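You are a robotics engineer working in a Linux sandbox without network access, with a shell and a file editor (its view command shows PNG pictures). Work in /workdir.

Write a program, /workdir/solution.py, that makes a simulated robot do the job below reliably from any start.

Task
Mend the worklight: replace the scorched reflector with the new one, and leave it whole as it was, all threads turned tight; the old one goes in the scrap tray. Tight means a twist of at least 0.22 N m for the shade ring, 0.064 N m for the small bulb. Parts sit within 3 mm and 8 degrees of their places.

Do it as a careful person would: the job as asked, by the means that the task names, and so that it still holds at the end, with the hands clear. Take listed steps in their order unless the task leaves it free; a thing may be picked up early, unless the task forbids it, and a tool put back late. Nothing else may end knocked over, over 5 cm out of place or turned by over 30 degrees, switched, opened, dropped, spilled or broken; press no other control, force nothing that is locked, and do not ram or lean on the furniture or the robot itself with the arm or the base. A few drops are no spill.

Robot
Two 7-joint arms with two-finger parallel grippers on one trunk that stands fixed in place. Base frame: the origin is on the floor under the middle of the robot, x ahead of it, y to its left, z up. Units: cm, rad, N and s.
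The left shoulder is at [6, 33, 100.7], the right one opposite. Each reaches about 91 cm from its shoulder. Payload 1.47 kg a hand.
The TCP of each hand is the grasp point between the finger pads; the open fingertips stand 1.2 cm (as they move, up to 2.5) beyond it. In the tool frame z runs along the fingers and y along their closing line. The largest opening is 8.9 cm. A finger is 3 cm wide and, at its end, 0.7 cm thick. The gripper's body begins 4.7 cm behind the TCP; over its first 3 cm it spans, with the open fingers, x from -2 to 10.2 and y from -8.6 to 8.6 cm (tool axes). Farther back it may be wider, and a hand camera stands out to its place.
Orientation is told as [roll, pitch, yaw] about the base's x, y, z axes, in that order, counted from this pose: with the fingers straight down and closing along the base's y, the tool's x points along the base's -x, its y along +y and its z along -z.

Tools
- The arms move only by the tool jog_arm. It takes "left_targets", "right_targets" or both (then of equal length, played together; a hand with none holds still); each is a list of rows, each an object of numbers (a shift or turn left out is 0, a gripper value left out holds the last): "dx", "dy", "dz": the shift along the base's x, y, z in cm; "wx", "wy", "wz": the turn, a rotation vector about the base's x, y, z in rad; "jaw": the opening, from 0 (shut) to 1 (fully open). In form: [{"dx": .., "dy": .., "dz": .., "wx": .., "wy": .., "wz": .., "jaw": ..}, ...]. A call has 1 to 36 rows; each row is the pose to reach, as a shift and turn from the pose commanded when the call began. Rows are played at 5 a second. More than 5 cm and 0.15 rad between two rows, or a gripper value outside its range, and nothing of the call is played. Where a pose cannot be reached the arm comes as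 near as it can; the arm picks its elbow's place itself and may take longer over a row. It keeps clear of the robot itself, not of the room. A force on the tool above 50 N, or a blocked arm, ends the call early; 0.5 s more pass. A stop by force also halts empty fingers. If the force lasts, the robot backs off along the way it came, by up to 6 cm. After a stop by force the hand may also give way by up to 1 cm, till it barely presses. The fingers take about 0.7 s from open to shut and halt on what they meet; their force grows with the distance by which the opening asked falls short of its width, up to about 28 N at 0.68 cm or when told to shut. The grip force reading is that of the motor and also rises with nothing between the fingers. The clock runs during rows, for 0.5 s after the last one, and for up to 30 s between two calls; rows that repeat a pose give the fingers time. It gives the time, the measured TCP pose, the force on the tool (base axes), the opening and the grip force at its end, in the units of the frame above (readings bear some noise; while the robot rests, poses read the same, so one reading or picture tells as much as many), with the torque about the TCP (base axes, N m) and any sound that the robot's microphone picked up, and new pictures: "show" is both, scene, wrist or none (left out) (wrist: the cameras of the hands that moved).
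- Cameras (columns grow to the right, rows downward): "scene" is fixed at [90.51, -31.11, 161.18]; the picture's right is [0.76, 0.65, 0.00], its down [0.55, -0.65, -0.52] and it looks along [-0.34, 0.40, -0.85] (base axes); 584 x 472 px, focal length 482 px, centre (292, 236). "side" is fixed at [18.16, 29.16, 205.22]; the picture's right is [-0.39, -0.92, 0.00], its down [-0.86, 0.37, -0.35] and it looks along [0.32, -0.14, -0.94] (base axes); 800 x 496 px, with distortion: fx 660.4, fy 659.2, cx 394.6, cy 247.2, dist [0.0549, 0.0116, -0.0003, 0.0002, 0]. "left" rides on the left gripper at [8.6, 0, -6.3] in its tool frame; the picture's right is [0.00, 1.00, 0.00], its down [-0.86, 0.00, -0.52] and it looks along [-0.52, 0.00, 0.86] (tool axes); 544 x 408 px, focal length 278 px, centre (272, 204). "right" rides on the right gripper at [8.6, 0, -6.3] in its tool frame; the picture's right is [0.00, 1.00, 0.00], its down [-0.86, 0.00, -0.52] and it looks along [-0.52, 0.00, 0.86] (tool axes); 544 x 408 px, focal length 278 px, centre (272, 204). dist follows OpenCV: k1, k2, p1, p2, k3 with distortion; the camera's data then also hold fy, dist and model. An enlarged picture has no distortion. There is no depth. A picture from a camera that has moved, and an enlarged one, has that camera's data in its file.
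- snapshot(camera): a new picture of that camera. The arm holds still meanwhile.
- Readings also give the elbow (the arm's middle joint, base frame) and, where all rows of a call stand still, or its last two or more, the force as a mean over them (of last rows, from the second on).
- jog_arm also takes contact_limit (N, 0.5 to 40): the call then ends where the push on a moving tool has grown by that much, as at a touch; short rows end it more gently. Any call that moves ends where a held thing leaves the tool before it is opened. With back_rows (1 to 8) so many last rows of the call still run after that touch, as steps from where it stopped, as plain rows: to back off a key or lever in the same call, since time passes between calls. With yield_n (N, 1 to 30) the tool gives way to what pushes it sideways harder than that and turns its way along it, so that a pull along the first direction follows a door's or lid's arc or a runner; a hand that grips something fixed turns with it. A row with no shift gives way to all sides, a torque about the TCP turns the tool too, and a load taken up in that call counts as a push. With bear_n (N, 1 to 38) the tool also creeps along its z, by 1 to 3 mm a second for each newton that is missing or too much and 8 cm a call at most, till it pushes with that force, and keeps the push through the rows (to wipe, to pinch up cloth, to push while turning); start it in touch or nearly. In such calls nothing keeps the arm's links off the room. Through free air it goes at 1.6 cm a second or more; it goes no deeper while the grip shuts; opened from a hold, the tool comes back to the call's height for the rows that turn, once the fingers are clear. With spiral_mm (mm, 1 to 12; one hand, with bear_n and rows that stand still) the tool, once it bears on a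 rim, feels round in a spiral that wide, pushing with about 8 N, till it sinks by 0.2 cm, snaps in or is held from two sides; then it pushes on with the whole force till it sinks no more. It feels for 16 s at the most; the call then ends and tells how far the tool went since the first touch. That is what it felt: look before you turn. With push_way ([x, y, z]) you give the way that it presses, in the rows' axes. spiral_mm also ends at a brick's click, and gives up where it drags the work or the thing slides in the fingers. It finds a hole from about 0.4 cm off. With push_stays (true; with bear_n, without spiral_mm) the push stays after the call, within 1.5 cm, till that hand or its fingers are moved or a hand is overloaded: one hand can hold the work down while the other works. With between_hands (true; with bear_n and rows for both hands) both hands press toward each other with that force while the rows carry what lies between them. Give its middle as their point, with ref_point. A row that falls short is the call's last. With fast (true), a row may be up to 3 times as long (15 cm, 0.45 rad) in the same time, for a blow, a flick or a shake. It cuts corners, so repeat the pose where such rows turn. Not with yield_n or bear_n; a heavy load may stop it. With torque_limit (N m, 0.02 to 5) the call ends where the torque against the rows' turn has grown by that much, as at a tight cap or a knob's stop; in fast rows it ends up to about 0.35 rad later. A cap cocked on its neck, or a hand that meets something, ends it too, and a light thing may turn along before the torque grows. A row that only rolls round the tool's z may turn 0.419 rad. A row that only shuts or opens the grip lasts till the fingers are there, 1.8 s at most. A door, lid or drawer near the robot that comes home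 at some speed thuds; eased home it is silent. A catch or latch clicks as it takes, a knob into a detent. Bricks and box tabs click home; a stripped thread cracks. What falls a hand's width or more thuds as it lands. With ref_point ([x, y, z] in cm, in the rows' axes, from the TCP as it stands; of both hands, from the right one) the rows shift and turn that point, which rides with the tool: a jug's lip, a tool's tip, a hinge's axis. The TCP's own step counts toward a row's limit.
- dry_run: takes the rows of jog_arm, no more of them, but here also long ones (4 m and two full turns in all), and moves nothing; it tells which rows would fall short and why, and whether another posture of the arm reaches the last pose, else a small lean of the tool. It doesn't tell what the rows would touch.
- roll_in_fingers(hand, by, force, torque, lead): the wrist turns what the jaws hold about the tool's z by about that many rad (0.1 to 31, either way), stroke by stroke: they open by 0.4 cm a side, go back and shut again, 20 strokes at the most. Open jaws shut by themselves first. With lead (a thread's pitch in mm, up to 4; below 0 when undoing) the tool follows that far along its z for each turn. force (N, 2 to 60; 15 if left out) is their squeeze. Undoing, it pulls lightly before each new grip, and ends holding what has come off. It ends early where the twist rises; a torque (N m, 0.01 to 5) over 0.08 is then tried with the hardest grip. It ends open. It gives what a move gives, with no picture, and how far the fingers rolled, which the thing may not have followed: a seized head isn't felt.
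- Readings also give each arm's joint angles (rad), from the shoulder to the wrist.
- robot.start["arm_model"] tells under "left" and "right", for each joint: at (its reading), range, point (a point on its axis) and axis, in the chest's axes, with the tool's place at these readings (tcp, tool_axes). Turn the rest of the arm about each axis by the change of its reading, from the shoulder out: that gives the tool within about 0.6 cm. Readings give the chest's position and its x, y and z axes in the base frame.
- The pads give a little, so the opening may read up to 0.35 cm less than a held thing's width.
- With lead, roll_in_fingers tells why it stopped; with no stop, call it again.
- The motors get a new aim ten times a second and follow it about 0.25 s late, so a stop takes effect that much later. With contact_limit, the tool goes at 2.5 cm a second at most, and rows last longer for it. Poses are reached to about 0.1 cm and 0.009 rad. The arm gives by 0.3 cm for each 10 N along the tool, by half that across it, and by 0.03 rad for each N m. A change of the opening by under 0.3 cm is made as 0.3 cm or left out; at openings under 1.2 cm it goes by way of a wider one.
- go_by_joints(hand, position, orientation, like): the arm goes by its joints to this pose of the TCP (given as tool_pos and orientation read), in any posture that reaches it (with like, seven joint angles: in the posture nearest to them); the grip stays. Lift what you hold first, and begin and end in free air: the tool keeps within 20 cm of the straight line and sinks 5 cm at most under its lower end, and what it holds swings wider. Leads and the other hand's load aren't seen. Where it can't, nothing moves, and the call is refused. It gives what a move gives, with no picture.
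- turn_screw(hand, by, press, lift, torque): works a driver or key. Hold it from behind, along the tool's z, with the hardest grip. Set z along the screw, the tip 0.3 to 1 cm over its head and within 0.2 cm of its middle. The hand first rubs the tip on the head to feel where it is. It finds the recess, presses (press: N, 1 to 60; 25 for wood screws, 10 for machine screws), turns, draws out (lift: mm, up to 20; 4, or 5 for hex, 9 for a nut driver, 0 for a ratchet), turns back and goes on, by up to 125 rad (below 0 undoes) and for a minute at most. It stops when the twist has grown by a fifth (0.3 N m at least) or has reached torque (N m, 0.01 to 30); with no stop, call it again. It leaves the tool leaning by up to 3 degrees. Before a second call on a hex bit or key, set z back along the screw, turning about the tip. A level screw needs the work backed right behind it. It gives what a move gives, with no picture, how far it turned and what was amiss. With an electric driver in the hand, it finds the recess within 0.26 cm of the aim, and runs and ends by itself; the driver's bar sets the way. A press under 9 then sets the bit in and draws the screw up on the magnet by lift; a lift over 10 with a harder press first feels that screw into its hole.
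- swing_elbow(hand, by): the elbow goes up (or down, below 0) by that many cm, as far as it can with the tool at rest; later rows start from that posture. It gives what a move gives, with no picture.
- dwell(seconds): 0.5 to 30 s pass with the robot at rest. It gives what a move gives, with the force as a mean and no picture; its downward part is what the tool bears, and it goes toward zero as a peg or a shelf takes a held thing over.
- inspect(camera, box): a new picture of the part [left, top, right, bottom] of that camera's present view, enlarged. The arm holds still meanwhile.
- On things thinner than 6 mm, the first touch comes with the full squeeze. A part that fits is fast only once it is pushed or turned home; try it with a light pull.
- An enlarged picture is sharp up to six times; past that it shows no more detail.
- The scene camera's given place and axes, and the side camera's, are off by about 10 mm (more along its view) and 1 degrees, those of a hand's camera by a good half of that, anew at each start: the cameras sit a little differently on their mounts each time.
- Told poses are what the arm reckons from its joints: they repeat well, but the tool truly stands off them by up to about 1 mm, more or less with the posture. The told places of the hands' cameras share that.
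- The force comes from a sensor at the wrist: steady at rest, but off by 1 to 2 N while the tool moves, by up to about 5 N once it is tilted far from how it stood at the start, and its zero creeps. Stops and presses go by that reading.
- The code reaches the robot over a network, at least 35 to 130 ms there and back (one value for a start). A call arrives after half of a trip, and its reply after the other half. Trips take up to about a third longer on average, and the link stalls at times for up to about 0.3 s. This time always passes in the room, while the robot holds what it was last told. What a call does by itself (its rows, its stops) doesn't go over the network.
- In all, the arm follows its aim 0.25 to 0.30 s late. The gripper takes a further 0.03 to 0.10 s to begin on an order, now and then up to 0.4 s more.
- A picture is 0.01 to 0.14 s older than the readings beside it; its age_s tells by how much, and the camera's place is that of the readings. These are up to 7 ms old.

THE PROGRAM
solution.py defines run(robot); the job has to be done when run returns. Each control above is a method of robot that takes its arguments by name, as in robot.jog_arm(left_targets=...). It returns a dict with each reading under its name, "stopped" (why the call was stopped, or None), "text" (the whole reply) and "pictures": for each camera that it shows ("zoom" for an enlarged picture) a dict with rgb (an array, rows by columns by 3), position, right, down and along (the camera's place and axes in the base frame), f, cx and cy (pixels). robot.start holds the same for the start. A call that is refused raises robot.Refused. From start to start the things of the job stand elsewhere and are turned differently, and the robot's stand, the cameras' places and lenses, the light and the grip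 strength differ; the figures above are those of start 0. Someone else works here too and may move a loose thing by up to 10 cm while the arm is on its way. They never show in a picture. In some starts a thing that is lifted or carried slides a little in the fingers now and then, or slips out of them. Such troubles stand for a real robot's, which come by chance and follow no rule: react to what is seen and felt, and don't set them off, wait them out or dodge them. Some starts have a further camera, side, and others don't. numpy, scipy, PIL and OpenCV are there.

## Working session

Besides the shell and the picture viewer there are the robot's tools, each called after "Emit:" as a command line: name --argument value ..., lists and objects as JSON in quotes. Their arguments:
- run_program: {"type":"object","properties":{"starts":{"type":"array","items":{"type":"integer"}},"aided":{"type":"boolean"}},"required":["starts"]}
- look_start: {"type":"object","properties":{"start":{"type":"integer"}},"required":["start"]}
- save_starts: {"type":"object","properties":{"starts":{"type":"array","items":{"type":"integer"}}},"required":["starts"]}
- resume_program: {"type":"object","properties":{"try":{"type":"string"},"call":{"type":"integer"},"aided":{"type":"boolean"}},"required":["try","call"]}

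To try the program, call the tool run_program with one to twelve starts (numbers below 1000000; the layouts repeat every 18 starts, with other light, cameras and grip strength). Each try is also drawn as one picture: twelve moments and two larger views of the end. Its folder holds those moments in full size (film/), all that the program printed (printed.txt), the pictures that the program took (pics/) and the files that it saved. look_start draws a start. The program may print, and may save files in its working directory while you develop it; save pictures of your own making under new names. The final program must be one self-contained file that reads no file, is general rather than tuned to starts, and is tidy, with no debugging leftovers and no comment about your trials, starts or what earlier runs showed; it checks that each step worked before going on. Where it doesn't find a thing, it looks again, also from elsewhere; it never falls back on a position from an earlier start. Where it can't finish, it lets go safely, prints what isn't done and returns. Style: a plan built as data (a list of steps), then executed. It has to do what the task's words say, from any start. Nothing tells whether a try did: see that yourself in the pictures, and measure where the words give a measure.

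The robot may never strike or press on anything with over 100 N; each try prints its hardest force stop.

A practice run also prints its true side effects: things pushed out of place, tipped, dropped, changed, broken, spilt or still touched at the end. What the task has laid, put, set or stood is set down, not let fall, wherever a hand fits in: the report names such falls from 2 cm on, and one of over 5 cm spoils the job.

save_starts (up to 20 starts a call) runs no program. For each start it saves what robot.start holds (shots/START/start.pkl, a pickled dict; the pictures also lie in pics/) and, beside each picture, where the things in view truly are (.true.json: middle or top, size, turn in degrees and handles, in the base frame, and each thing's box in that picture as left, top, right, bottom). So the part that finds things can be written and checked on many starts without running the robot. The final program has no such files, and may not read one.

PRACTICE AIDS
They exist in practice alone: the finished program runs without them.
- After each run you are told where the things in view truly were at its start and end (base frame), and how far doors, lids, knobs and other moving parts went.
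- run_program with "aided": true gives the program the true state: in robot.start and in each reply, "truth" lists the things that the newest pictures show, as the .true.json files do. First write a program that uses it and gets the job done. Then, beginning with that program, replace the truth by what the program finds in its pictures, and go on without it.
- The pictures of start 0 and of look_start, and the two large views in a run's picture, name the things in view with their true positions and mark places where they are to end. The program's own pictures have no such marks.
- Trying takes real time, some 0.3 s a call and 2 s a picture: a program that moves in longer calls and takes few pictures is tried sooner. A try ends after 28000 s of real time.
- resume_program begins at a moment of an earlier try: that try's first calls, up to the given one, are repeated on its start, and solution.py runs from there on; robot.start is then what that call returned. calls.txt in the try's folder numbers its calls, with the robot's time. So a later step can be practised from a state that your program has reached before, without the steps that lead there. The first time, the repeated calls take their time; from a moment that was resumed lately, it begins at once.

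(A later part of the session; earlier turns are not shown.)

```bash
cd /workdir && cat src/c_view.py src/d_fit.py
```

```text
# ---------------------------------------------------------------- pictures

class View:
    """A picture from a hand's camera, together with the pose that the hand had."""

    def __init__(self, picture, arm):
        self.arm, self.tool_pos, self.tool_rot, self.opening = arm, arm.pos, arm.rot, arm.width
        self.rgb = np.asarray(picture["rgb"], np.float32)
        self.size = np.array(self.rgb.shape[1::-1])
        self.told_eye = np.array(picture["position"], float)
        self.told_axes = np.array([picture["right"], picture["down"], picture["along"]], float)
        self.focal = float(picture["f"])
        self.centre = np.array([picture["cx"], picture["cy"]], float)
        self.line_maps = {}

    @property
    def eye(self):
        return self.told_eye + self.tool_rot @ self.arm.mount[:3]

    @property
    def axes(self):
        return self.told_axes @ turn(self.tool_rot @ self.arm.mount[3:]).T

    @cached_property
    def tones(self):
        """The picture without its grain, on a scale that is fair to dark things."""
        return np.log(cv2.GaussianBlur(self.rgb, (0, 0), 0.7 * np.sqrt(self.focal / 278)) + 25)

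    def lines(self, sigma):
        """For each pixel: the direction of its edge (as a doubled angle), and the way that it gets lighter."""
        if sigma not in self.line_maps:
            tones = cv2.GaussianBlur(self.tones, (0, 0), 0.6 * sigma)
            dx, dy = (cv2.Sobel(tones, cv2.CV_32F, *order, scale=sigma / 8) for order in ((1, 0), (0, 1)))
            energy = (dx * dx + dy * dy).mean(-1) + 0.03 ** 2
            lines = np.dstack([(dx * dx - dy * dy).mean(-1) / energy, 2 * (dx * dy).mean(-1) / energy,
                               dx.mean(-1) / np.sqrt(energy), dy.mean(-1) / np.sqrt(energy)])
            self.line_maps[sigma] = cv2.GaussianBlur(lines, (0, 0), 0.6 * sigma)
        return self.line_maps[sigma]

    def project(self, points):
        local = (points - self.eye) @ self.axes.T
        return local[..., :2] / np.maximum(local[..., 2:], 1e-3) * self.focal + self.centre - 0.5

    def scale(self, point):
        """Pixels to the centimetre at this point."""
        return self.focal / max((point - self.eye) @ self.axes[2], 1.0)

    def shows(self, points):
        """Which of the points lie in the picture, and not behind the fingers."""
        pixels = self.project(points)
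        seen = ((pixels > 3) & (pixels < self.size - 4)).all(-1)
        eye, local = (self.eye - self.tool_pos) @ self.tool_rot, (points - self.tool_pos) @ self.tool_rot
        tip = fingertip(self.opening) + 0.15
        for x in (1.6, 0.0, -1.6):
            share = (eye[0] - x) / np.maximum(eye[0] - local[..., :1], 1e-3)
            _, y, z = np.moveaxis(eye + share * (local - eye), -1, 0)
            depth = np.abs(y) - self.opening / 2
            seen &= ~((share[..., 0] < 1) & (z < tip) & (depth > -0.15) & (depth < 1.0 + 0.4 * (tip - z)))
        return seen


def sample(image, pixels):
    pixels = np.clip(pixels, -1e4, 1e4).astype(np.float32)
    return cv2.remap(image, pixels[..., 0], pixels[..., 1], cv2.INTER_LINEAR, borderMode=cv2.BORDER_REPLICATE)


# ---------------------------------------------------------------- round things and their edges

@dataclass
class Shape:
    """A round part: its section as polygons of (radius, height), and the circles that show as edges.

    A circle is (radius, height, contrast): 1 if it is lighter inside, -1 if darker, else 0. The flank
    is the profile of a smooth side, whose silhouette shows as well. A picture shows the part where its
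    edges agree with the outline by at least the likeness. If it can lie on its side, it does so at the
    given tilt, with its foot the given height up.
    """
    pieces: list
    circles: list
    likeness: float
    flank: list = None
    on_side: tuple = None

    CELL = 0.05

    @cached_property
    def section(self):
        return [corner for piece in self.pieces for corner in piece]

    @cached_property
    def radius(self):
        return max(r for r, _ in self.section)

    @cached_property
    def height(self):
        return max(z for _, z in self.section)

    @cached_property
    def rests(self):
        """The ways in which it can rest on a table: the height of its foot, and its axis."""
        if not self.on_side:
            return [(0.0, UP)]
        tilt, height = self.on_side
        return [(0.0, UP)] + [(height, np.sin(tilt) * heading(angle) + np.cos(tilt) * UP)
                              for angle in np.linspace(0, 2 * np.pi, 24, endpoint=False)]

    @cached_property
    def solid(self):
        cells = np.zeros((int(self.height / self.CELL) + 4, int(self.radius / self.CELL) + 4), np.uint8)
        for piece in self.pieces:
            cv2.fillPoly(cells, [np.rint(np.array(piece) / self.CELL).astype(np.int32) + (0, 1)], 1)
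        return cells


@dataclass(eq=False)
class Thing:
    name: str
    shape: Shape
    foot: np.ndarray = field(default_factory=lambda: np.zeros(3))
    axis: np.ndarray = field(default_factory=UP.copy)

    def at(self, height):
        return self.foot + height * self.axis

    @property
    def lying(self):
        return self.axis[2] < 0.7

    @property
    def frame(self):
        return turn(turn_between(UP, self.axis))

    def hull(self, lowest=0.0):
        """Points round the thing, from the given height up."""
        spokes = np.array([heading(angle) for angle in np.arange(0, 2 * np.pi, 0.4)]) @ self.frame.T
        return np.concatenate([self.at(z) + r * spokes for r, z in self.shape.section if z >= lowest])

    def hides(self, points, eye):
        """Which of the points are hidden from the eye by this thing."""
        if not len(points):
            return np.zeros(0, bool)
        rays = points[:, None] + np.arange(0.3, 14, 0.08)[:, None] * unit(eye - points)[:, None]
        local = (rays - self.foot) @ self.frame
        cells = np.stack([np.hypot(local[..., 0], local[..., 1]), local[..., 2] + Shape.CELL], -1) / Shape.CELL
        return sample(self.shape.solid, np.rint(cells)).any(1)

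    def silhouette(self, eye):
        """Points where the flank turns away from the eye, and its normals there."""
        corners = np.array(self.shape.flank)
        lengths = np.concatenate([[0], np.cumsum(np.linalg.norm(np.diff(corners, axis=0), axis=1))])
        curve, steps = interpolate.PchipInterpolator(lengths, corners), np.arange(0, lengths[-1], 0.004)
        (r, z), (dr, dz) = curve(steps).T, unit(curve(steps, 1)).T
        sight = (eye - self.foot) @ self.frame
        cos = (r + dr / np.maximum(dz, 1e-3) * (sight[2] - z)) / max(np.hypot(*sight[:2]), 1e-3)
        angle = np.arccos(np.clip(cos, -1, 1))
        travelled = np.cumsum(np.hypot(0.004, r * np.gradient(angle)))
        keep = (np.abs(cos) < 1) & (np.diff(travelled // 0.25, prepend=-1) > 0)
        r, z, dr, dz = (np.tile(values[keep], 2)[:, None] for values in (r, z, dr, dz))
        angle = bearing(sight) + np.concatenate([angle[keep], -angle[keep]])
        outward = np.stack([np.cos(angle), np.sin(angle)], -1) @ self.frame[:, :2].T
        return self.foot + r * outward + z * self.axis, dz * outward - dr * self.axis

    def outline(self, view, blockers=()):
        """The edges that the view should show of this thing: points, normals in the picture, contrasts."""
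        pieces = []
        for r, z, contrast in self.shape.circles:
            angles = np.linspace(0, 2 * np.pi, int(30 + 12 * r), endpoint=False)
            points = self.at(z) + r * np.stack([np.cos(angles), np.sin(angles)], -1) @ self.frame[:, :2].T
            pixels = view.project(points)
            normals = unit(np.roll(pixels, 1, 0) - np.roll(pixels, -1, 0))[:, ::-1] * (1, -1)
            normals *= np.sign(np.sum(normals * (pixels - pixels.mean(0))))
            pieces.append((points, normals, np.full(len(points), contrast)))
        if self.shape.flank:
            points, normals = self.silhouette(view.eye)
            pieces.append((points, unit(normals @ view.axes[:2].T), np.zeros(len(points))))
        points, normals, contrasts = map(np.concatenate, zip(*pieces))
        keep = np.ones(len(points), bool)
        for other in (self, *blockers):
            keep &= ~other.hides(points, view.eye)
        return points[keep], normals[keep], contrasts[keep]


def search(view, things, shifts, blur, blockers=()):
    """How well the outline of the things agrees with the picture's edges, for each shift of them."""
    outlines = [thing.outline(view, [other for other in (*things, *blockers) if other is not thing]) for thing in things]
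    points, normals, contrasts = map(np.concatenate, zip(*outlines))
    lines = view.lines(max(round(4 * blur * view.scale(things[0].at(things[0].shape.height / 2))), 3) / 4)
    nx, ny = normals.T
    share = 0.5 * np.abs(contrasts)
    wanted = np.stack([(nx * nx - ny * ny) * (1 - share), 2 * nx * ny * (1 - share),
                       -nx * contrasts * share, -ny * contrasts * share], -1)
    scores = []
    for some in np.array_split(shifts, len(shifts) // 2000 + 1):
        moved = points + some[:, None]
        seen = view.shows(moved)
        agreement = (sample(lines, view.project(moved)) * wanted).sum(-1) * seen
        scores.append(agreement.sum(1) / np.maximum(seen.sum(1), 0.7 * len(points)))
    return np.concatenate(scores)


def level_shifts(span, step):
    steps = np.arange(-span, span + step / 2, step)
    return np.array([(x, y, 0.0) for x in steps for y in steps if np.hypot(x, y) <= span + step / 2])


class Match:
    """The edges of a picture that lie nearest to a thing's outline."""

    def __init__(self, view, thing, reach, blockers):
        self.view, self.thing, self.scale = view, thing, view.scale(thing.at(thing.shape.height))
        points, normals, contrasts = thing.outline(view, blockers)
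        seen = view.shows(points)
        points, self.normals, contrasts = points[seen], normals[seen], contrasts[seen, None]
        self.local = (points - thing.foot) @ thing.frame
        self.pixels, self.strength = view.project(points), np.zeros(len(points))
        if len(points):
            self.find_edges(max(reach * self.scale, 2.0), contrasts)

    def find_edges(self, reach, contrasts):
        grain = np.sqrt(self.view.focal / 278)
        offsets = np.arange(-np.ceil(2 * reach) - 2, np.ceil(2 * reach) + 3) / 2
        across = self.pixels[:, None] + offsets[:, None] * self.normals[:, None]
        along = self.normals[:, None, ::-1] * (grain, -grain)
        profiles = np.mean([sample(self.view.tones, across + k * along) for k in (-1.5, 0, 1.5)], 0)
        slopes = (profiles[:, :-2] - profiles[:, 2:]) * grain
        steep = np.where(contrasts == 0, np.sqrt((slopes ** 2).mean(-1)), np.maximum(contrasts * slopes.mean(-1), 0))
        before, here, after = steep[:, :-2], steep[:, 1:-1], steep[:, 2:]
        strength = here ** 2 / (here ** 2 + 0.04 ** 2) * ((here > before) & (here >= after))
        best = (strength * np.exp(-(offsets[2:-2] / reach) ** 2)).argmax(1)
        before, here, after, self.strength = (a[np.arange(len(a)), best] for a in (before, here, after, strength))
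        fine = np.clip((after - before) / np.maximum(2 * here - before - after, 1e-6) / 4, -0.25, 0.25)
        self.pixels = self.pixels + (offsets[2:-2][best] + fine)[:, None] * self.normals

    def misses(self):
        """How far the outline lies from those edges, in pixels."""
        points = self.thing.foot + self.local @ self.thing.frame.T
        return ((self.view.project(points) - self.pixels) * self.normals).sum(-1)


def fit_edges(sightings, apply, spreads, reaches):
    """Adjust some values until outlines and edges agree; gives the share of each outline that was found.

    A sighting is (view, thing, blockers); apply(values) moves things or cameras; spreads tell how far
    each value is likely to be from zero.
    """
    spreads = np.array(spreads, float)
    values = np.zeros(len(spreads))

    def misses(at):
        apply(at * spreads)
        return np.concatenate([match.misses() for match in matches])

    for reach in reaches:
        matches = [Match(view, thing, reach, blockers) for view, thing, blockers in sightings]
        strength = np.concatenate([match.strength for match in matches])
        noise = np.concatenate([np.full(len(match.strength), 0.5 + 0.03 * match.scale) for match in matches])
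        width = np.concatenate([np.full(len(match.strength), max(reach * match.scale, 1.5)) for match in matches])
        here = misses(values)
        slopes = np.stack([(misses(values + 1e-3 * e) - here) / 1e-3 for e in np.eye(len(values))], -1)
        step = np.zeros(len(values))
        for tightness in (1.0, 0.7, 0.5, 0.35, 0.35):
            weights = strength / noise ** 2 / (1 + ((here + slopes @ step) / (tightness * width)) ** 2) ** 2 / 4
            step = -np.linalg.solve(slopes.T @ (weights[:, None] * slopes) + np.eye(len(values)),
                                    slopes.T @ (weights * here) + values)
        values += step
        apply(values * spreads)
    return [float(np.sum(m.strength * (np.abs(m.misses()) < 0.6 + 0.04 * m.scale)) / max(len(m.strength), 30))
            for m in matches]


def shifter(things, axes):
    """For fit_edges: moves the things together along these directions."""
    homes = [thing.foot.copy() for thing in things]

    def apply(values):
        for thing, home in zip(things, homes):
            thing.foot = home + values @ np.array(axes, float)
    return apply


def sightings_of(views, things, blockers=()):
    return [(view, thing, [other for other in (*things, *blockers) if other is not thing])
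            for view in views for thing in things]


def tilter(thing, frame, pivot):
    """For fit_edges: shifts a thing along the three axes of a frame, and tilts it about the first two."""
    foot, axis = thing.foot.copy(), thing.axis.copy()

    def apply(values):
        tilt = turn(frame[:, :2] @ values[3:])
        thing.foot, thing.axis = pivot + tilt @ (foot - pivot) + frame @ values[:3], tilt @ axis
    return apply


def locate(views, things, span, blockers=()):
    """Shift things that stand together to where the pictures show them; tells whether they were found."""
    shifts = level_shifts(span, 0.2)
    scores = search(views[0], things, shifts, 0.13, blockers)
    if scores.max() < min(thing.shape.likeness for thing in things):
        return False
    shifter(things, np.eye(3))(shifts[scores.argmax()])
    refine(views, things, blockers)
    return True


def refine(views, things, blockers=()):
    """Slide things over the table, and swivel a lying one, until they fit the pictures."""
    sightings, first = sightings_of(views, things, blockers), things[0]
    if first.lying:
        move = tilter(first, np.roll(np.eye(3), 1, 1), first.at(0.6 * first.shape.height))
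        fit_edges(sightings, move, [0.01, 0.3, 0.3, 0.15, 0.001], [0.45, 0.3, 0.2, 0.12])
    else:
        fit_edges(sightings, shifter(things, np.eye(3)[:2]), [0.3, 0.3], [0.3, 0.2, 0.12])


def fit_held(views, thing, reaches):
    """Fit the place and the tilt of a thing between the fingers; gives the share of its outline that was found."""
    rot = views[0].tool_rot
    move = tilter(thing, rot, views[0].tool_pos + rot[:, 2])
    return min(fit_edges(sightings_of(views, [thing]), move, [0.3, 0.15, 0.3, 0.05, 0.06], reaches))


def find_held(view, thing):
    """Find a thing that may have slid or tipped between the fingers; tells whether it is there."""
    rot = view.tool_rot
    move = tilter(thing, rot, view.tool_pos + rot[:, 2])
    slides = np.array([(x, y, z) for x in np.arange(-1.6, 1.7, 0.2) for y in (-0.2, 0, 0.2)
                       for z in np.arange(-0.9, 3.1, 0.3)])
    guesses = []
    for sway in (-0.12, 0, 0.12):
        for tip in np.arange(-0.4, 0.41, 0.1):
            move(np.array([0, 0, 0, sway, tip]))
            scores = search(view, [thing], slides @ rot.T, 0.15)
            guesses.append((scores.max(), [*slides[scores.argmax()], sway, tip]))
    fits = []
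    for handicap, guess in [(0.0, np.zeros(5))] + [(0.05, guess) for _, guess in sorted(guesses)[-5:]]:
        move(np.array(guess))
        fits.append((fit_held([view], thing, [0.35, 0.25, 0.2, 0.12]) - handicap, thing.foot, thing.axis))
    support, thing.foot, thing.axis = max(fits, key=lambda fit: fit[0])
    return support > 0.33
```

```bash
cd /workdir && cat src/e_parts.py src/f_bench.py
```

```text
# ---------------------------------------------------------------- the worklight

def box(inner, outer, low, high):
    return [(inner, low), (outer, low), (outer, high), (inner, high)]


STAND = Shape([box(0, 6, 0, 1.2), box(0, 0.6, 1.2, 7), box(0, 2.4, 7, 8.4), box(1.45, 1.95, 8.4, 10.55)],
              [(2.0, 10.45, 1), (1.45, 10.52, -1)], likeness=0.42)
REFLECTOR = Shape([[(2.06, 0), (3.3, 0), (6.85, 1.5), (6.85, 3), (6.75, 3), (6.75, 1.55), (3.3, 0.15), (2.06, 0.15)]],
                  [(6.84, 3, 1), (2.06, 0.18, 0)], likeness=0.45)
RING = Shape([box(2.02, 2.87, 0, 1.1), box(2.02, 2.4, 1.1, 1.9)],
             [(2.94, 0.04, -1), (2.83, 1.1, 0), (2.43, 1.81, 0), (2.33, 1.92, 0), (2.02, 1.92, 0), (2.01, 0.12, 1)],
             likeness=0.47)
BULB_FLANK = [(1.32, 0.5), (1.32, 1.2), (1.34, 2.0), (1.5, 2.69), (1.81, 3.49), (2.09, 4.31), (2.23, 5.1), (2.14, 6.0),
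              (1.65, 6.85), (0.88, 7.32), (0, 7.4)]
BULB = Shape([[(0, 0), *((max(r - 0.12, 0), z - 0.05) for r, z in BULB_FLANK)]],
             [(1.32, 0.5, 1), (1.34, 2.27, 1)], likeness=0.42, flank=BULB_FLANK, on_side=(1.4, 1.28))
GUARD = Shape([box(2.55, 2.66, 0, 1.15), box(2.55, 2.66, 3.6, 4.85), box(0, 0.9, 6.95, 7.25)],
              [(0.92, 7.29, 1), (2.71, 4.85, 1), (2.55, 4.85, -1), (2.68, 3.57, 0), (2.71, 1.19, 1), (2.55, 1.19, -1),
               (2.66, -0.1, 0)], likeness=0.3, on_side=(1.57, 2.68))
TRAY_SIZE = np.array([19.0, 20.0, 3.5])
TRAY_FLOOR = 0.4


@dataclass
class Hold:
    """How a part lies in a hand: its foot and its axis, in the hand's own axes."""
    arm: Arm
    foot: np.ndarray
    axis: np.ndarray

    @property
    def depth(self):
        """How far the foot of the upright part is below the TCP."""
        return -self.foot @ self.axis

    @property
    def askew(self):
        return angle_between(self.axis, -UP) > 0.65

    def pose(self, foot, yaw, axis=UP):
        """The pose of the hand that has the part at this place, turned by yaw from the way that the part leans."""
        rot = turn(turn_between(UP, axis)) @ tool_rotation(yaw + bearing(axis)) @ turn(turn_between(self.axis, -UP))
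        return foot - rot @ self.foot, rot


@dataclass
class Thread:
    """Pitch in mm; the squeeze for running it; the twists that are snug and tight; push and step to tighten."""
    pitch: float
    squeeze: float
    snug: float
    tight: float
    push: float
    step: float


@dataclass(eq=False)
class Part(Thing):
    """Seat and entry are heights of its foot above the table: when home, and when just put on.

    It is held across its width, with the TCP at the grip height above its foot and aside from its axis.
    """
    seat: float = 0.0
    entry: float = 0.0
    grip: float = 0.0
    aside: float = 0.0
    width: float = 0.0
    opening: float = 0.0
    thread: Thread = None
    place: str = "lamp"
    hold: Hold = None
    yaw: float = None
    not_at: list = field(default_factory=list)

    @property
    def leans(self):
        """The angles to its axis at which a hand may take it, the better ones first."""
        if self.lying:
            return -0.8, -0.9, 1.2, 1.0, 0.8
        if self.aside:
            return 0, 0.15, 0.3, 0.45
        return (0,) if self.place == "lamp" else (0, 0.2, -0.2, 0.4, -0.4)

    @property
    def hover(self):
        """A height for the TCP at which the fingers are clear of it and the camera sees it well."""
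        return self.hull()[:, 2].max() + (5.3 if self.aside else 4.3)

    def hold_for(self, arm, lean=0.0, side=1):
        """The hold that a hand gets which leans about its closing line."""
        tip, rot = fingertip(self.width), turn([0, lean, 0])
        if self.lying:
            return Hold(arm, rot.T @ [0, 0, self.grip - 0.3] + [0, 0, tip - 1.1], rot.T @ -UP)
        dip = tip * np.cos(lean) + 1.5 * abs(np.sin(lean)) - tip
        return Hold(arm, rot.T @ [0, side * self.aside, self.grip + dip], rot.T @ -UP)

    def follow_hand(self):
        arm = self.hold.arm
        self.foot, self.axis = arm.pos + arm.rot @ self.hold.foot, arm.rot @ self.hold.axis

    def note_hold(self, arm):
        self.hold = Hold(arm, (self.foot - arm.pos) @ arm.rot, self.axis @ arm.rot)


# ---------------------------------------------------------------- the bench

CELL = 0.5
GRID = np.stack(np.meshgrid(np.arange(25, 100, CELL), np.arange(-75, 75, CELL), indexing="ij"), -1)


def grid_at(z):
    return np.dstack([GRID, np.full(GRID.shape[:2], z)])


def cells_of(points):
    index = np.rint((points[..., :2] - GRID[0, 0]) / CELL).astype(int)
    return tuple(np.moveaxis(np.clip(index, 0, np.array(GRID.shape[:2]) - 1), -1, 0))


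def distances_from(point):
    return np.linalg.norm(GRID - point[:2], axis=-1)


def clearance(cells):
    """How far each of these cells lies from the nearest other one."""
    return ndimage.distance_transform_edt(cells) * CELL


def plan_view(view, z):
    """The picture as it falls on a level plane: its colours there, and where it shows any."""
    points = grid_at(z)
    return sample(cv2.GaussianBlur(view.rgb, (0, 0), 1.0), view.project(points)) + 4, view.shows(points)


def is_green(colours):
    return (colours[..., 1] - colours[..., 0]) > 0.04 * colours.sum(-1)


def is_red(colours):
    return colours @ (1, -2, 1) > 0.2 * colours.sum(-1)


def is_table(colours):
    return (colours[..., 0] > 1.085 * colours[..., 1]) & ~is_red(colours)


def colour_cast(view):
    """The tint of the palest things in a wide view."""
    colours = view.rgb.reshape(-1, 3) + 4
    colours = colours[colours.min(1) > np.percentile(colours.min(1), 75) - 1]
    colours = colours[colours.max(1) < max(254, np.percentile(colours.max(1), 10) + 1)]
    return np.median(colours / colours.mean(1, keepdims=True), 0)


def agreement(views, z):
    """How alike neighbouring views of one hand look round each cell of a level plane: 1 where a surface lies in it."""
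    def detail(view):
        colours, seen = plan_view(view, z)
        tones = cv2.GaussianBlur(np.log(colours.mean(-1) + 10), (0, 0), 0.7)
        return np.tanh(25 * np.gradient(tones, axis=1)), seen

    details, best = [detail(view) for view in views], np.zeros(GRID.shape[:2])
    for k in range(len(views) - 1):
        if views[k].arm is views[k + 1].arm:
            (a, seen_a), (b, seen_b) = details[k:k + 2]
            ab, aa, bb = (cv2.GaussianBlur(pair * seen_a * seen_b, (0, 0), 4) for pair in (a * b, a * a, b * b))
            best = np.maximum(best, seen_a * seen_b * 2 * ab / (aa + bb + 0.04))
    return best


def table_height(views):
    return float(max(np.arange(60, 88, 1.0), key=lambda z: np.sum(agreement(views, z) ** 3)))


def raised_surfaces(views, table, known):
    """The cells, other than the known ones, over which the views show a broad surface well above the table."""
    raised = np.any([agreement(views, z) > 0.62 for z in table + np.arange(5, 20, 0.5)], 0)
    patches, _ = ndimage.label(raised & ~known)
    broad = (np.bincount(patches.ravel())[patches] * CELL ** 2 > 50) & (patches > 0)
    return ndimage.binary_dilation(broad, iterations=4)


def find_green_base(views, table, shade):
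    """Where the lamp's green base stands, roughly, or None. A shade of the given radius hides part of it."""
    plans = [plan_view(view, table + 1.2) for view in views]
    green = np.any([is_green(colours) & seen for colours, seen in plans], 0)
    if not green.any():
        return None
    places = grid_at(table)[clearance(~green) < STAND.radius]
    cells = places[:, None] + level_shifts(STAND.radius - 0.5, 0.75)
    scores = np.zeros(len(places))
    for view, (colours, seen) in zip(views, plans):
        growth = (view.eye[2] - table - 1.2) / (view.eye[2] - table - 10.5)
        middles = view.eye + growth * (places - view.eye)
        in_sight = np.linalg.norm((cells - middles[:, None])[..., :2], axis=-1) > growth * shade
        scores += ((np.where(is_green(colours), 1.0, -0.7) * seen)[cells_of(cells)] * in_sight).mean(1)
    return places[scores.argmax()] if scores.max() > 0.1 else None


@dataclass
class Tray:
    foot: np.ndarray
    yaw: float

    def corners(self, height=0.0):
        signs = np.array([(1, 1, 0), (-1, 1, 0), (-1, -1, 0), (1, -1, 0)])
        return self.foot + height * UP + (signs * TRAY_SIZE / 2) @ turn(self.yaw * UP).T

    def covers(self, margin):
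        local = (grid_at(0) - self.foot) @ turn(self.yaw * UP)
        return (np.abs(local[..., :2]) < TRAY_SIZE[:2] / 2 + margin).all(-1)


def find_tray(views, table, blockers=()):
    """The red tray, or None."""
    votes = np.zeros(GRID.shape[:2], np.float32)
    for view in views:
        colours, seen = plan_view(view, table + 2.5)
        seen &= ~shadow(view, blockers, table + 2.5)
        steepness = (view.eye[2] - table) / np.linalg.norm(grid_at(table) - view.eye, axis=-1)
        votes += np.where(is_red(colours), 1.0, -1.0) * seen * steepness ** 6
    votes = np.tanh(4 * votes)
    best = (-np.inf, None)
    offsets = np.dstack([*np.mgrid[-36:37, -36:37] * CELL, np.zeros((73, 73))])
    for yaw in np.arange(-np.pi / 4, np.pi / 4, 0.06):
        beyond = (np.abs(offsets @ turn(yaw * UP))[..., :2] - TRAY_SIZE[:2] / 2).max(-1)
        pattern = np.select([beyond < -2.5, beyond < 0.3, beyond < 2.5], [0.3, 1.0, -1.0])
        scores = cv2.filter2D(votes, -1, pattern / np.abs(pattern).sum(), borderType=cv2.BORDER_CONSTANT)
        if scores.max() > best[0]:
            best = (scores.max(), Tray(at_height(GRID.reshape(-1, 2)[scores.argmax()], table), yaw))
    return best[1] if best[0] > 0.45 else None


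def shadow(view, things, z, margin=0.5):
    """The cells of a level plane that these things hide from the view."""
    hidden = np.zeros(GRID.shape[:2], bool)
    for thing in things:
        for r, height in thing.shape.section:
            point = thing.at(height)
            growth = (view.eye[2] - z) / max(view.eye[2] - point[2], 1.0)
            hidden |= distances_from(view.eye + growth * (point - view.eye)) < growth * r + margin
    return hidden


class Bench:
    """The table top: its height, where it is bare, and where other people's things are."""

    def __init__(self, views, height, things, tray):
        self.height = height
        nearest, colours = np.full(GRID.shape[:2], np.inf), np.full((*GRID.shape[:2], 3), 4.0)
        for view in views:
            plan, seen = plan_view(view, height)
            distance = np.where(seen & ~shadow(view, things, height), distances_from(view.eye), np.inf)
            better = distance < nearest
            colours[better], nearest[better] = plan[better] / colour_cast(view), distance[better]
        beside = np.min([distances_from(thing.foot) - thing.shape.radius for thing in things], 0)
        self.bare = is_table(colours) | tray.covers(2.5) | (beside < 1.5)
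        self.bare |= ~ndimage.binary_opening(~self.bare, np.ones((2, 2)))
        solid = ndimage.binary_erosion(self.bare, np.ones((5, 1)))
        front = int(np.median(solid.argmax(0)[solid.any(0)]))
        self.bare &= ~raised_surfaces(views, height, tray.covers(4.0) | (beside < 5))
        self.clutter = ~self.bare & (beside > np.where(nearest < np.inf, 2.5, 7))
        self.clutter[:front + 8] = self.bare[:front] = self.bare[:, [0, -1]] = False
        tones = np.log(colours + 10)
        specks = np.abs(tones - ndimage.median_filter(tones, (7, 7, 1))).max(-1) * (beside > 2.5) * ~tray.covers(2.5)
        self.litter = ndimage.maximum_filter(ndimage.gaussian_filter(specks, 1.0), 15)
        self.gloom = np.maximum(60 - colours.mean(-1), 0)

    def resting_places(self, things, tray):
        """Bare places where a small part can stand, and how littered, dark or cramped each of them is."""
        to_edge = clearance(self.bare)
        to_things = clearance((self.tops(things, tray, 0.0) <= self.height) & ~tray.covers(0.0))
        flaws = 100 * self.litter + 0.3 * self.gloom + 4 * np.maximum(6.5 - to_edge, 0) + 1.5 * np.maximum(11 - to_edge, 0)
        flaws += 3 * np.maximum(7.5 - to_things, 0) + 0.8 * np.maximum(11 - to_things, 0)
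        good = (to_edge > 4.2) & (to_things > 4.0)
        good[1::2] = good[:, 1::2] = False
        return grid_at(self.height)[good], flaws[good]

    def tops(self, things, tray, margin):
        """How high the things stand above each cell, with a margin round them."""
        near_clutter = clearance(~self.clutter) < 2.5 * margin
        tray_walls = tray.covers(margin + 0.7) & ~tray.covers(-1.3)
        tops = self.height + np.maximum(25.0 * near_clutter, TRAY_SIZE[2] * tray_walls)
        for thing in things:
            for r, z in thing.shape.section:
                point = thing.at(z)
                top = point[2] + r * np.hypot(*thing.axis[:2])
                tops = np.maximum(tops, top * (distances_from(point) < r + margin))
        return tops


def hand_underside(opening):
    """Points on the lower side of the hand, in its own axes."""
    half = opening / 2
    fingers = [(fingertip(opening), 1.5, -1.5, half + 0.8), (0.0, 1.5, -1.5, half + 1.5), (-1.8, 1.6, -1.6, half + 3.0),
               (-3.0, 1.6, -1.6, half + 4.2)]
    body = [(-4.7, 2.2, -2.2, 4.6), (-7.0, 3.2, -3.2, 5.4), (-10.0, 4.0, -4.0, 5.4), (-8.0, -2.0, -5.3, 2.2)]
    camera = [(-4.7, 10.2, 6.6, 1.8), (-7.0, 7.0, 2.0, 1.0)]
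    return np.array([(x, y, z) for z, front, back, wide in fingers + body + camera
                     for x in np.linspace(back, front, 5) for y in np.linspace(-wide, wide, 9)])


def hand_fits(tops, table, pos, rot, opening):
    points = pos + hand_underside(opening) @ rot.T
    below = tops[cells_of(points)]
    return bool(np.all(points[:, 2] > below + np.where(below > table, 0.5, 0.15 * np.linalg.norm(points - pos, axis=1) - 0.8)))
```

```bash
cd /workdir && cat src/g_scene.py src/i_plan.py; sed -n 1,200p src/h_job.py
```

```text
# ---------------------------------------------------------------- what is where

class Scene:
    """The things of the job, as far as pictures and touches have shown them."""

    def __init__(self):
        lip = dict(seat=8.4, entry=8.4, grip=3.9, aside=6.65, width=0.5, opening=2.2)
        self.stand = Thing("worklight", STAND)
        self.old = Part("scorched reflector", REFLECTOR, **lip)
        self.new = Part("new reflector", REFLECTOR, **lip, place="unknown")
        self.ring = Part("shade ring", RING, seat=8.6, entry=9.45, grip=2.3, width=5.7, opening=7.0,
                         thread=Thread(pitch=2.5, squeeze=20, snug=0.13, tight=0.36, push=10, step=0.05))
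        self.bulb = Part("small bulb", BULB, seat=8.6, entry=9.6, grip=5.4, width=4.4, opening=6.2,
                         thread=Thread(pitch=3.6, squeeze=15, snug=0.05, tight=0.16, push=5, step=0.025))
        self.guard = Part("wire guard", GUARD, seat=9.75, entry=9.9, grip=4.6, width=5.35, opening=7.0)
        self.parts = [self.old, self.new, self.ring, self.bulb, self.guard]
        self.tray = self.bench = None

    @property
    def table(self):
        return float(self.stand.foot[2])

    def lamp(self):
        return [self.stand, *(part for part in self.parts if part.place == "lamp")]

    def things(self, but=()):
        """All that stands in a known place."""
        placed = [part for part in self.parts if part.place not in ("hand", "unknown")]
        return [thing for thing in (self.stand, *placed) if thing not in but]

    def group(self, thing):
        """The thing, with all that is fixed to it."""
        return self.lamp() if thing in self.lamp() else [thing]

    def blockers(self, things):
        """What may hide these things from a camera."""
        others = [part for part in self.parts if part.place == "hand"] + self.things()
        return [other for other in others if other not in things and level_gap(other.foot, things[0].foot) < 18]

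    def set_lamp(self, foot):
        self.stand.foot = foot
        for part in self.lamp()[1:]:
            part.foot, part.axis = foot + part.seat * UP, UP

    def locate(self, views, thing, span):
        group = self.group(thing)
        return locate(views, group, span, self.blockers(group))

    def fit_mount(self, arm, views, height_doubt):
        """Work out from views of the lamp where it stands, and how the camera truly sits on the hand."""
        things, home, seen = [self.old, self.guard], self.stand.foot, []
        shifts = np.concatenate([level_shifts(3.0, 0.25) + rise * UP for rise in np.arange(-3.6, 3.7, 0.6)])
        for view in views:
            self.set_lamp(home)
            scores = search(view, things, shifts, 0.18)
            shifter(things, np.eye(3))(shifts[scores.argmax()])
            fit_edges(sightings_of([view], things), shifter(things, np.eye(3)), [0.5] * 3, [0.4, 0.25, 0.15])
            seen.append(self.old.foot - self.old.seat * UP - home)
        doubts = np.array([2.0, 2.0, height_doubt, 0.8, 0.8, 0.8])
        effects = np.vstack([np.hstack([np.eye(3), -view.tool_rot]) for view in views])
        first = np.linalg.solve(effects.T @ effects + np.diag((0.2 / doubts) ** 2), effects.T @ np.concatenate(seen))
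        mount = arm.mount.copy()

        def apply(values):
            self.set_lamp(home + first[:3] + values[:3])
            arm.mount = mount + np.concatenate([first[3:] + values[3:6], values[6:]])

        apply(np.zeros(9))
        spreads = [*np.minimum(doubts, 0.5), 0.012, 0.012, 0.012]
        if np.mean(fit_edges(sightings_of(views, things, [self.bulb]), apply, spreads, [0.3, 0.2, 0.12, 0.1])) < 0.4:
            arm.mount = mount
            self.set_lamp(home)
            raise Trouble(f"the {arm.hand} camera does not make out the lamp")

    def fit_height(self, view, part):
        """How far up its thread a part on the lamp stands."""
        others = [thing for thing in self.lamp() if thing is not part]
        locate([view], others, 0.6, [part])
        part.foot = self.stand.foot + part.seat * UP
        shifts = np.arange(-0.1, 2.3, 0.1)[:, None] * UP
        part.foot = part.foot + shifts[search(view, [part], shifts, 0.1, others).argmax()]
        fit_edges(sightings_of([view], [part], others), shifter([part], np.eye(3)), [0.02, 0.02, 0.2], [0.2, 0.12])
        return part.foot[2] - self.table - part.seat

    def hunt(self, views, part):
        """Look for a part all over the table, standing or lying; tells whether it was found."""
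        tile = np.array([(x, y, 0) for x in np.arange(-3, 3.1, 0.25) for y in np.arange(-3, 3.1, 0.25)])
        middles = grid_at(self.table)[::12, ::12].reshape(-1, 3)
        taken, guesses = [thing.foot for thing in self.things()] + part.not_at, []
        for view in views:
            near = middles[view.shows(middles) & (np.linalg.norm(middles - view.eye, axis=1) < 60)]
            for middle, (height, axis) in product(near, part.shape.rests):
                guess = Thing(part.name, part.shape, middle + height * UP, axis)
                scores = search(view, [guess], tile, 0.16)
                guess.foot = guess.foot + tile[scores.argmax()]
                if all(level_gap(guess.foot, other) > 2 for other in taken):
                    guesses.append((scores.max(), guess, view))
        best = 0.8 * part.shape.likeness
        for _, guess, view in sorted(guesses, key=lambda entry: entry[0])[-12:]:
            if self.tray and self.tray.covers(-1.0)[cells_of(guess.foot)]:
                guess.foot = guess.foot + TRAY_FLOOR * UP
            refine([view], [guess])
            score = search(view, [guess], np.zeros((1, 3)), 0.16)[0]
            if score > best:
                best, part.foot, part.axis, part.place = score, guess.foot, guess.axis, "table"
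        return part.place == "table"


# ---------------------------------------------------------------- the plan

PLAN = [
    ("find the lamp", Job.survey, ()),
    ("calibrate the cameras", Job.calibrate, ()),
    ("find the tray, the new reflector and room on the table", Job.map_bench, ()),
    ("take off the guard", Job.bring, ("guard", "table")),
    ("unscrew the bulb", Job.bring, ("bulb", "table")),
    ("unscrew the shade ring", Job.bring, ("ring", "table")),
    ("put the scorched reflector in the scrap tray", Job.bring, ("old", "tray")),
    ("put on the new reflector", Job.bring, ("new", "lamp")),
    ("screw the shade ring tight", Job.bring, ("ring", "lamp")),
    ("screw the bulb tight", Job.bring, ("bulb", "lamp")),
    ("snap on the guard", Job.bring, ("guard", "lamp")),
    ("take the hands clear", Job.clear_hands, ()),
]
ATTEMPTS = 7


def carry_out(job, action, arguments):
    """Do one step, starting afresh after any trouble; tells whether it got done."""
    for attempt in range(ATTEMPTS):
        try:
            if attempt:
                job.recover()
            action(job, *arguments)
            return True
        except Trouble as trouble:
            print(f"Trouble: {trouble}.")
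    return False


def run(robot):
    job = Job(robot)
    for number, (_, action, arguments) in enumerate(PLAN):
        if not carry_out(job, action, arguments):
            carry_out(job, Job.recover, ())
            carry_out(job, Job.clear_hands, ())
            print("Not done: " + "; ".join(words for words, _, _ in PLAN[number:]) + ".")
            return
    print("Done: the worklight is whole again, and the scorched reflector is in the tray.")
# ---------------------------------------------------------------- the work

class Job:
    SURVEY = [(53, 13), (53, 36), (53, 59)], [(46, 6), (46, 29), (46, 52)], [(58, 18), (58, 41), (58, 62)]
    CAMERA_LEAN = 0.54

    def __init__(self, robot):
        link = Link(robot)
        self.arms = [Arm(link, hand) for hand in ("left", "right")]
        self.scene = Scene()
        self.overviews, self.rounds = [], 0

    # -- getting about

    def safe_height(self, part=None):
        """A height for the TCP at which the fingers, and what they hold, pass over the things of the job."""
        top = max(thing.hull()[:, 2].max() for thing in self.scene.things())
        return top + 1.3 + max(fingertip(0), part.hold.depth if part else 0)

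    def load_of(self, arm):
        return next((part for part in self.scene.parts if part.place == "hand" and part.hold.arm is arm), None)

    def rest(self, arm):
        spot = np.array([56.0, 55.0 * arm.side, 101.0])
        if np.linalg.norm(arm.pos - spot) > 3:
            arm.travel(spot, tool_rotation(arm.yaw_at(spot, np.pi)), 98.0)
        if arm.twisted:
            arm.untwist()

    def make_room_for(self, arm):
        for other in self.arms:
            if other is not arm or arm.twisted:
                self.rest(other)

    def yaw_for(self, hold, part, foot, rise, tops, yaws=(), axis=UP):
        """A turn of the hand at which it reaches this place and keeps clear of all else, or None."""
        arm = hold.arm
        if level_gap(foot, arm.shoulder) > arm.span + arm.hand_length:
            return None
        if axis[2] > 0.7:
            yaws = [*yaws, *(arm.yaw_at(foot, np.pi + sign * 0.2 * k) for k in range(13) for sign in (1, -1))]
        for yaw in yaws:
            pos, rot = hold.pose(foot, yaw, axis)
            reached = min(arm.spare_reach(pos, rot), arm.spare_reach(pos + rise * UP, rot)) > 0.4
            if reached and hand_fits(tops, self.scene.table, pos, rot, part.opening):
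                return yaw
        return None

    def obstacles(self, but):
        """Height maps of all but these things, with ever smaller margins."""
        return [self.scene.bench.tops(self.scene.things(but), self.scene.tray, margin) for margin in (1.2, 0.8, 0.4)]

    def choose_place(self, hold, part, goal):
        """Where the part's foot is to go at this goal, and the turn of the hand that gets it there; or None."""
        scene, rise, but = self.scene, 4.5, [part]
        if goal == "lamp":
            places, but = [scene.stand.foot + part.entry * UP], [part, *scene.lamp()]
        elif goal == "tray":
            places = scene.tray.foot + TRAY_FLOOR * UP + sorted(level_shifts(1.5, 0.75), key=np.linalg.norm)
        else:
            places, flaws = scene.bench.resting_places(scene.things(but), scene.tray)
            places, rise = places[np.argsort(flaws + 0.25 * np.linalg.norm(places - scene.stand.foot, axis=1))], 9.0
        for tops, place in product(self.obstacles(but), places):
            yaw = self.yaw_for(hold, part, place, rise, tops)
            if yaw is not None:
                return place, yaw
        return None

    # -- finding the way round the bench

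    def survey(self):
        """Look over the table from high up and find the lamp."""
        scene, spots = self.scene, self.SURVEY[self.rounds % len(self.SURVEY)]
        self.rounds += 1
        self.overviews = []
        for arm in self.arms:
            self.make_room_for(arm)
            for x, y in spots:
                spot = np.array([x, y * arm.side, 114.0])
                arm.travel(spot, tool_rotation(np.pi, self.CAMERA_LEAN), 102.0, FULL_OPENING)
                self.overviews.append(arm.look())
            self.rest(arm)
        foot = find_green_base(self.overviews, table_height(self.overviews), REFLECTOR.radius)
        if foot is None:
            raise Trouble("the lamp is not to be seen")
        scene.set_lamp(foot)
        self.arms.sort(key=lambda arm: level_gap(arm.shoulder, foot))

    def circle_lamp(self, arm):
        """Three close views of the lamp, with the wrist rolled differently."""
        top, views = self.scene.guard.at(GUARD.height), []
        self.make_room_for(arm)
        for roll in (1.0, 3.1, 5.2):
            for lean in np.arange(0, 0.9, 0.1):
                rot = tool_rotation(arm.yaw_at(top, roll), lean, arm.outward(top))
                if arm.spare_reach(top - 5.0 * rot[:, 2], rot) > 0.4:
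                    break
            arm.travel(top - 5.0 * rot[:, 2], rot, top[2] + 4.0)
            views.append(arm.look())
        return views

    def calibrate(self):
        """Find how the cameras sit on the hands, and by a touch on the guard how high the table is."""
        scene, (near, far) = self.scene, self.arms
        far_views = self.circle_lamp(far)
        scene.fit_mount(far, far_views, 2.0)
        near_views = self.circle_lamp(near)
        scene.fit_mount(near, near_views, 1.0)
        top = self.touch_top(near, margin=2.2)
        scene.set_lamp(at_height(scene.stand.foot, top - GUARD.height - scene.guard.seat))
        scene.fit_mount(far, far_views, 0.01)
        scene.fit_mount(near, near_views, 0.01)
        near.move(near.pos + 2.5 * UP)

    def touch_top(self, arm, margin):
        """Put the shut fingers lightly on the guard's cap; gives its height."""
        top = self.scene.guard.at(GUARD.height)
        pos = top + (fingertip(0) + margin) * UP
        arm.move(pos, tool_rotation(arm.yaw_at(top, np.pi)), jaw=0, within=0.15)
        if not arm.feel(-2 * margin * UP, limit=2, step=0.12):
            arm.move(pos)
            raise Trouble("the guard's cap was not felt")
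        return arm.pos[2] - fingertip(0)

    def map_bench(self):
        scene = self.scene
        if scene.new.place == "unknown":
            scene.hunt(self.overviews, scene.new)
        scene.tray = find_tray(self.overviews, scene.table, scene.things())
        if scene.tray is None or scene.new.place == "unknown":
            foot = scene.stand.foot
            self.survey()
            scene.set_lamp(foot)
            raise Trouble("the tray or the new reflector is not to be seen")
        scene.bench = Bench(self.overviews, scene.table, scene.things(), scene.tray)

    def look_down_on(self, place, arm=None, roll=np.pi):
        """A view from well above a place."""
        arm = arm or min(self.arms, key=lambda arm: level_gap(arm.shoulder, place))
        self.make_room_for(arm)
        yaw = arm.yaw_at(place, roll)
        rot = tool_rotation(yaw, self.CAMERA_LEAN, yaw + np.pi)
        pos = at_height(place, self.scene.table + 24) + 1.0 * heading(yaw)
        arm.travel(arm.drawn_in(pos, rot), rot, pos[2], jaw=None if self.load_of(arm) else FULL_OPENING)
        return arm.look()

    def find(self, part):
        """Look for a part that is not where it should be, first near there and then all about."""
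        last = part.foot
        for shift in ((0, 0), (0, 14), (0, -14), (-8, 30), (-8, -30)):
            if self.scene.hunt([self.look_down_on(last + [*shift, 0])], part):
                return
        raise Trouble(f"the {part.name} is not to be seen")

    def find_lamp(self):
        scene = self.scene
        view = self.look_down_on(scene.stand.foot)
        if not scene.locate([view], scene.stand, 12.0):
            raise Trouble("the lamp is not to be seen")

    def find_tray(self):
        scene = self.scene
        for shift in (0, 12, -12):
            tray = find_tray([self.look_down_on(scene.tray.foot + [0, shift, 0])], scene.table, scene.things())
            if tray:
                scene.tray = tray
                return
        raise Trouble("the tray is not to be seen")

    # -- taking

    def choose_grip(self, part, goal):
        """A hold and a turn of the hand that get at the part and at its goal: upright if possible, with room to spare."""
        yaws = [0.0, np.pi] if part.lying else [part.yaw] if part.yaw is not None else []
        sides = (1, -1) if part.aside else (1,)
        for tops, lean, arm, side in product(self.obstacles(self.scene.group(part)), part.leans, self.arms, sides):
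            hold = part.hold_for(arm, lean, side)
            yaw = self.yaw_for(hold, part, part.foot, 4.5, tops, yaws, part.axis)
            if yaw is not None and self.choose_place(hold, part, goal):
                return hold, yaw
        raise Trouble(f"no hand gets at the {part.name}")

    def sight(self, arm, part, leeway=np.inf):
        """Make sure that the part is still in its place, and set that place right."""
        before = part.foot
        found = self.scene.locate([arm.look()], part, 3.0)
        if found and level_gap(before, part.foot) < leeway:
            return
        if part.place != "lamp":
            part.place = "unknown"
            if not found:
                part.not_at.append(before)
        elif not found:
            arm.rise(self.safe_height())
            self.find_lamp()
        raise Trouble(f"the {part.name} is no longer where it was")

    def take(self, part, goal):
        hold, yaw = self.choose_grip(part, goal)
        arm = hold.arm
```

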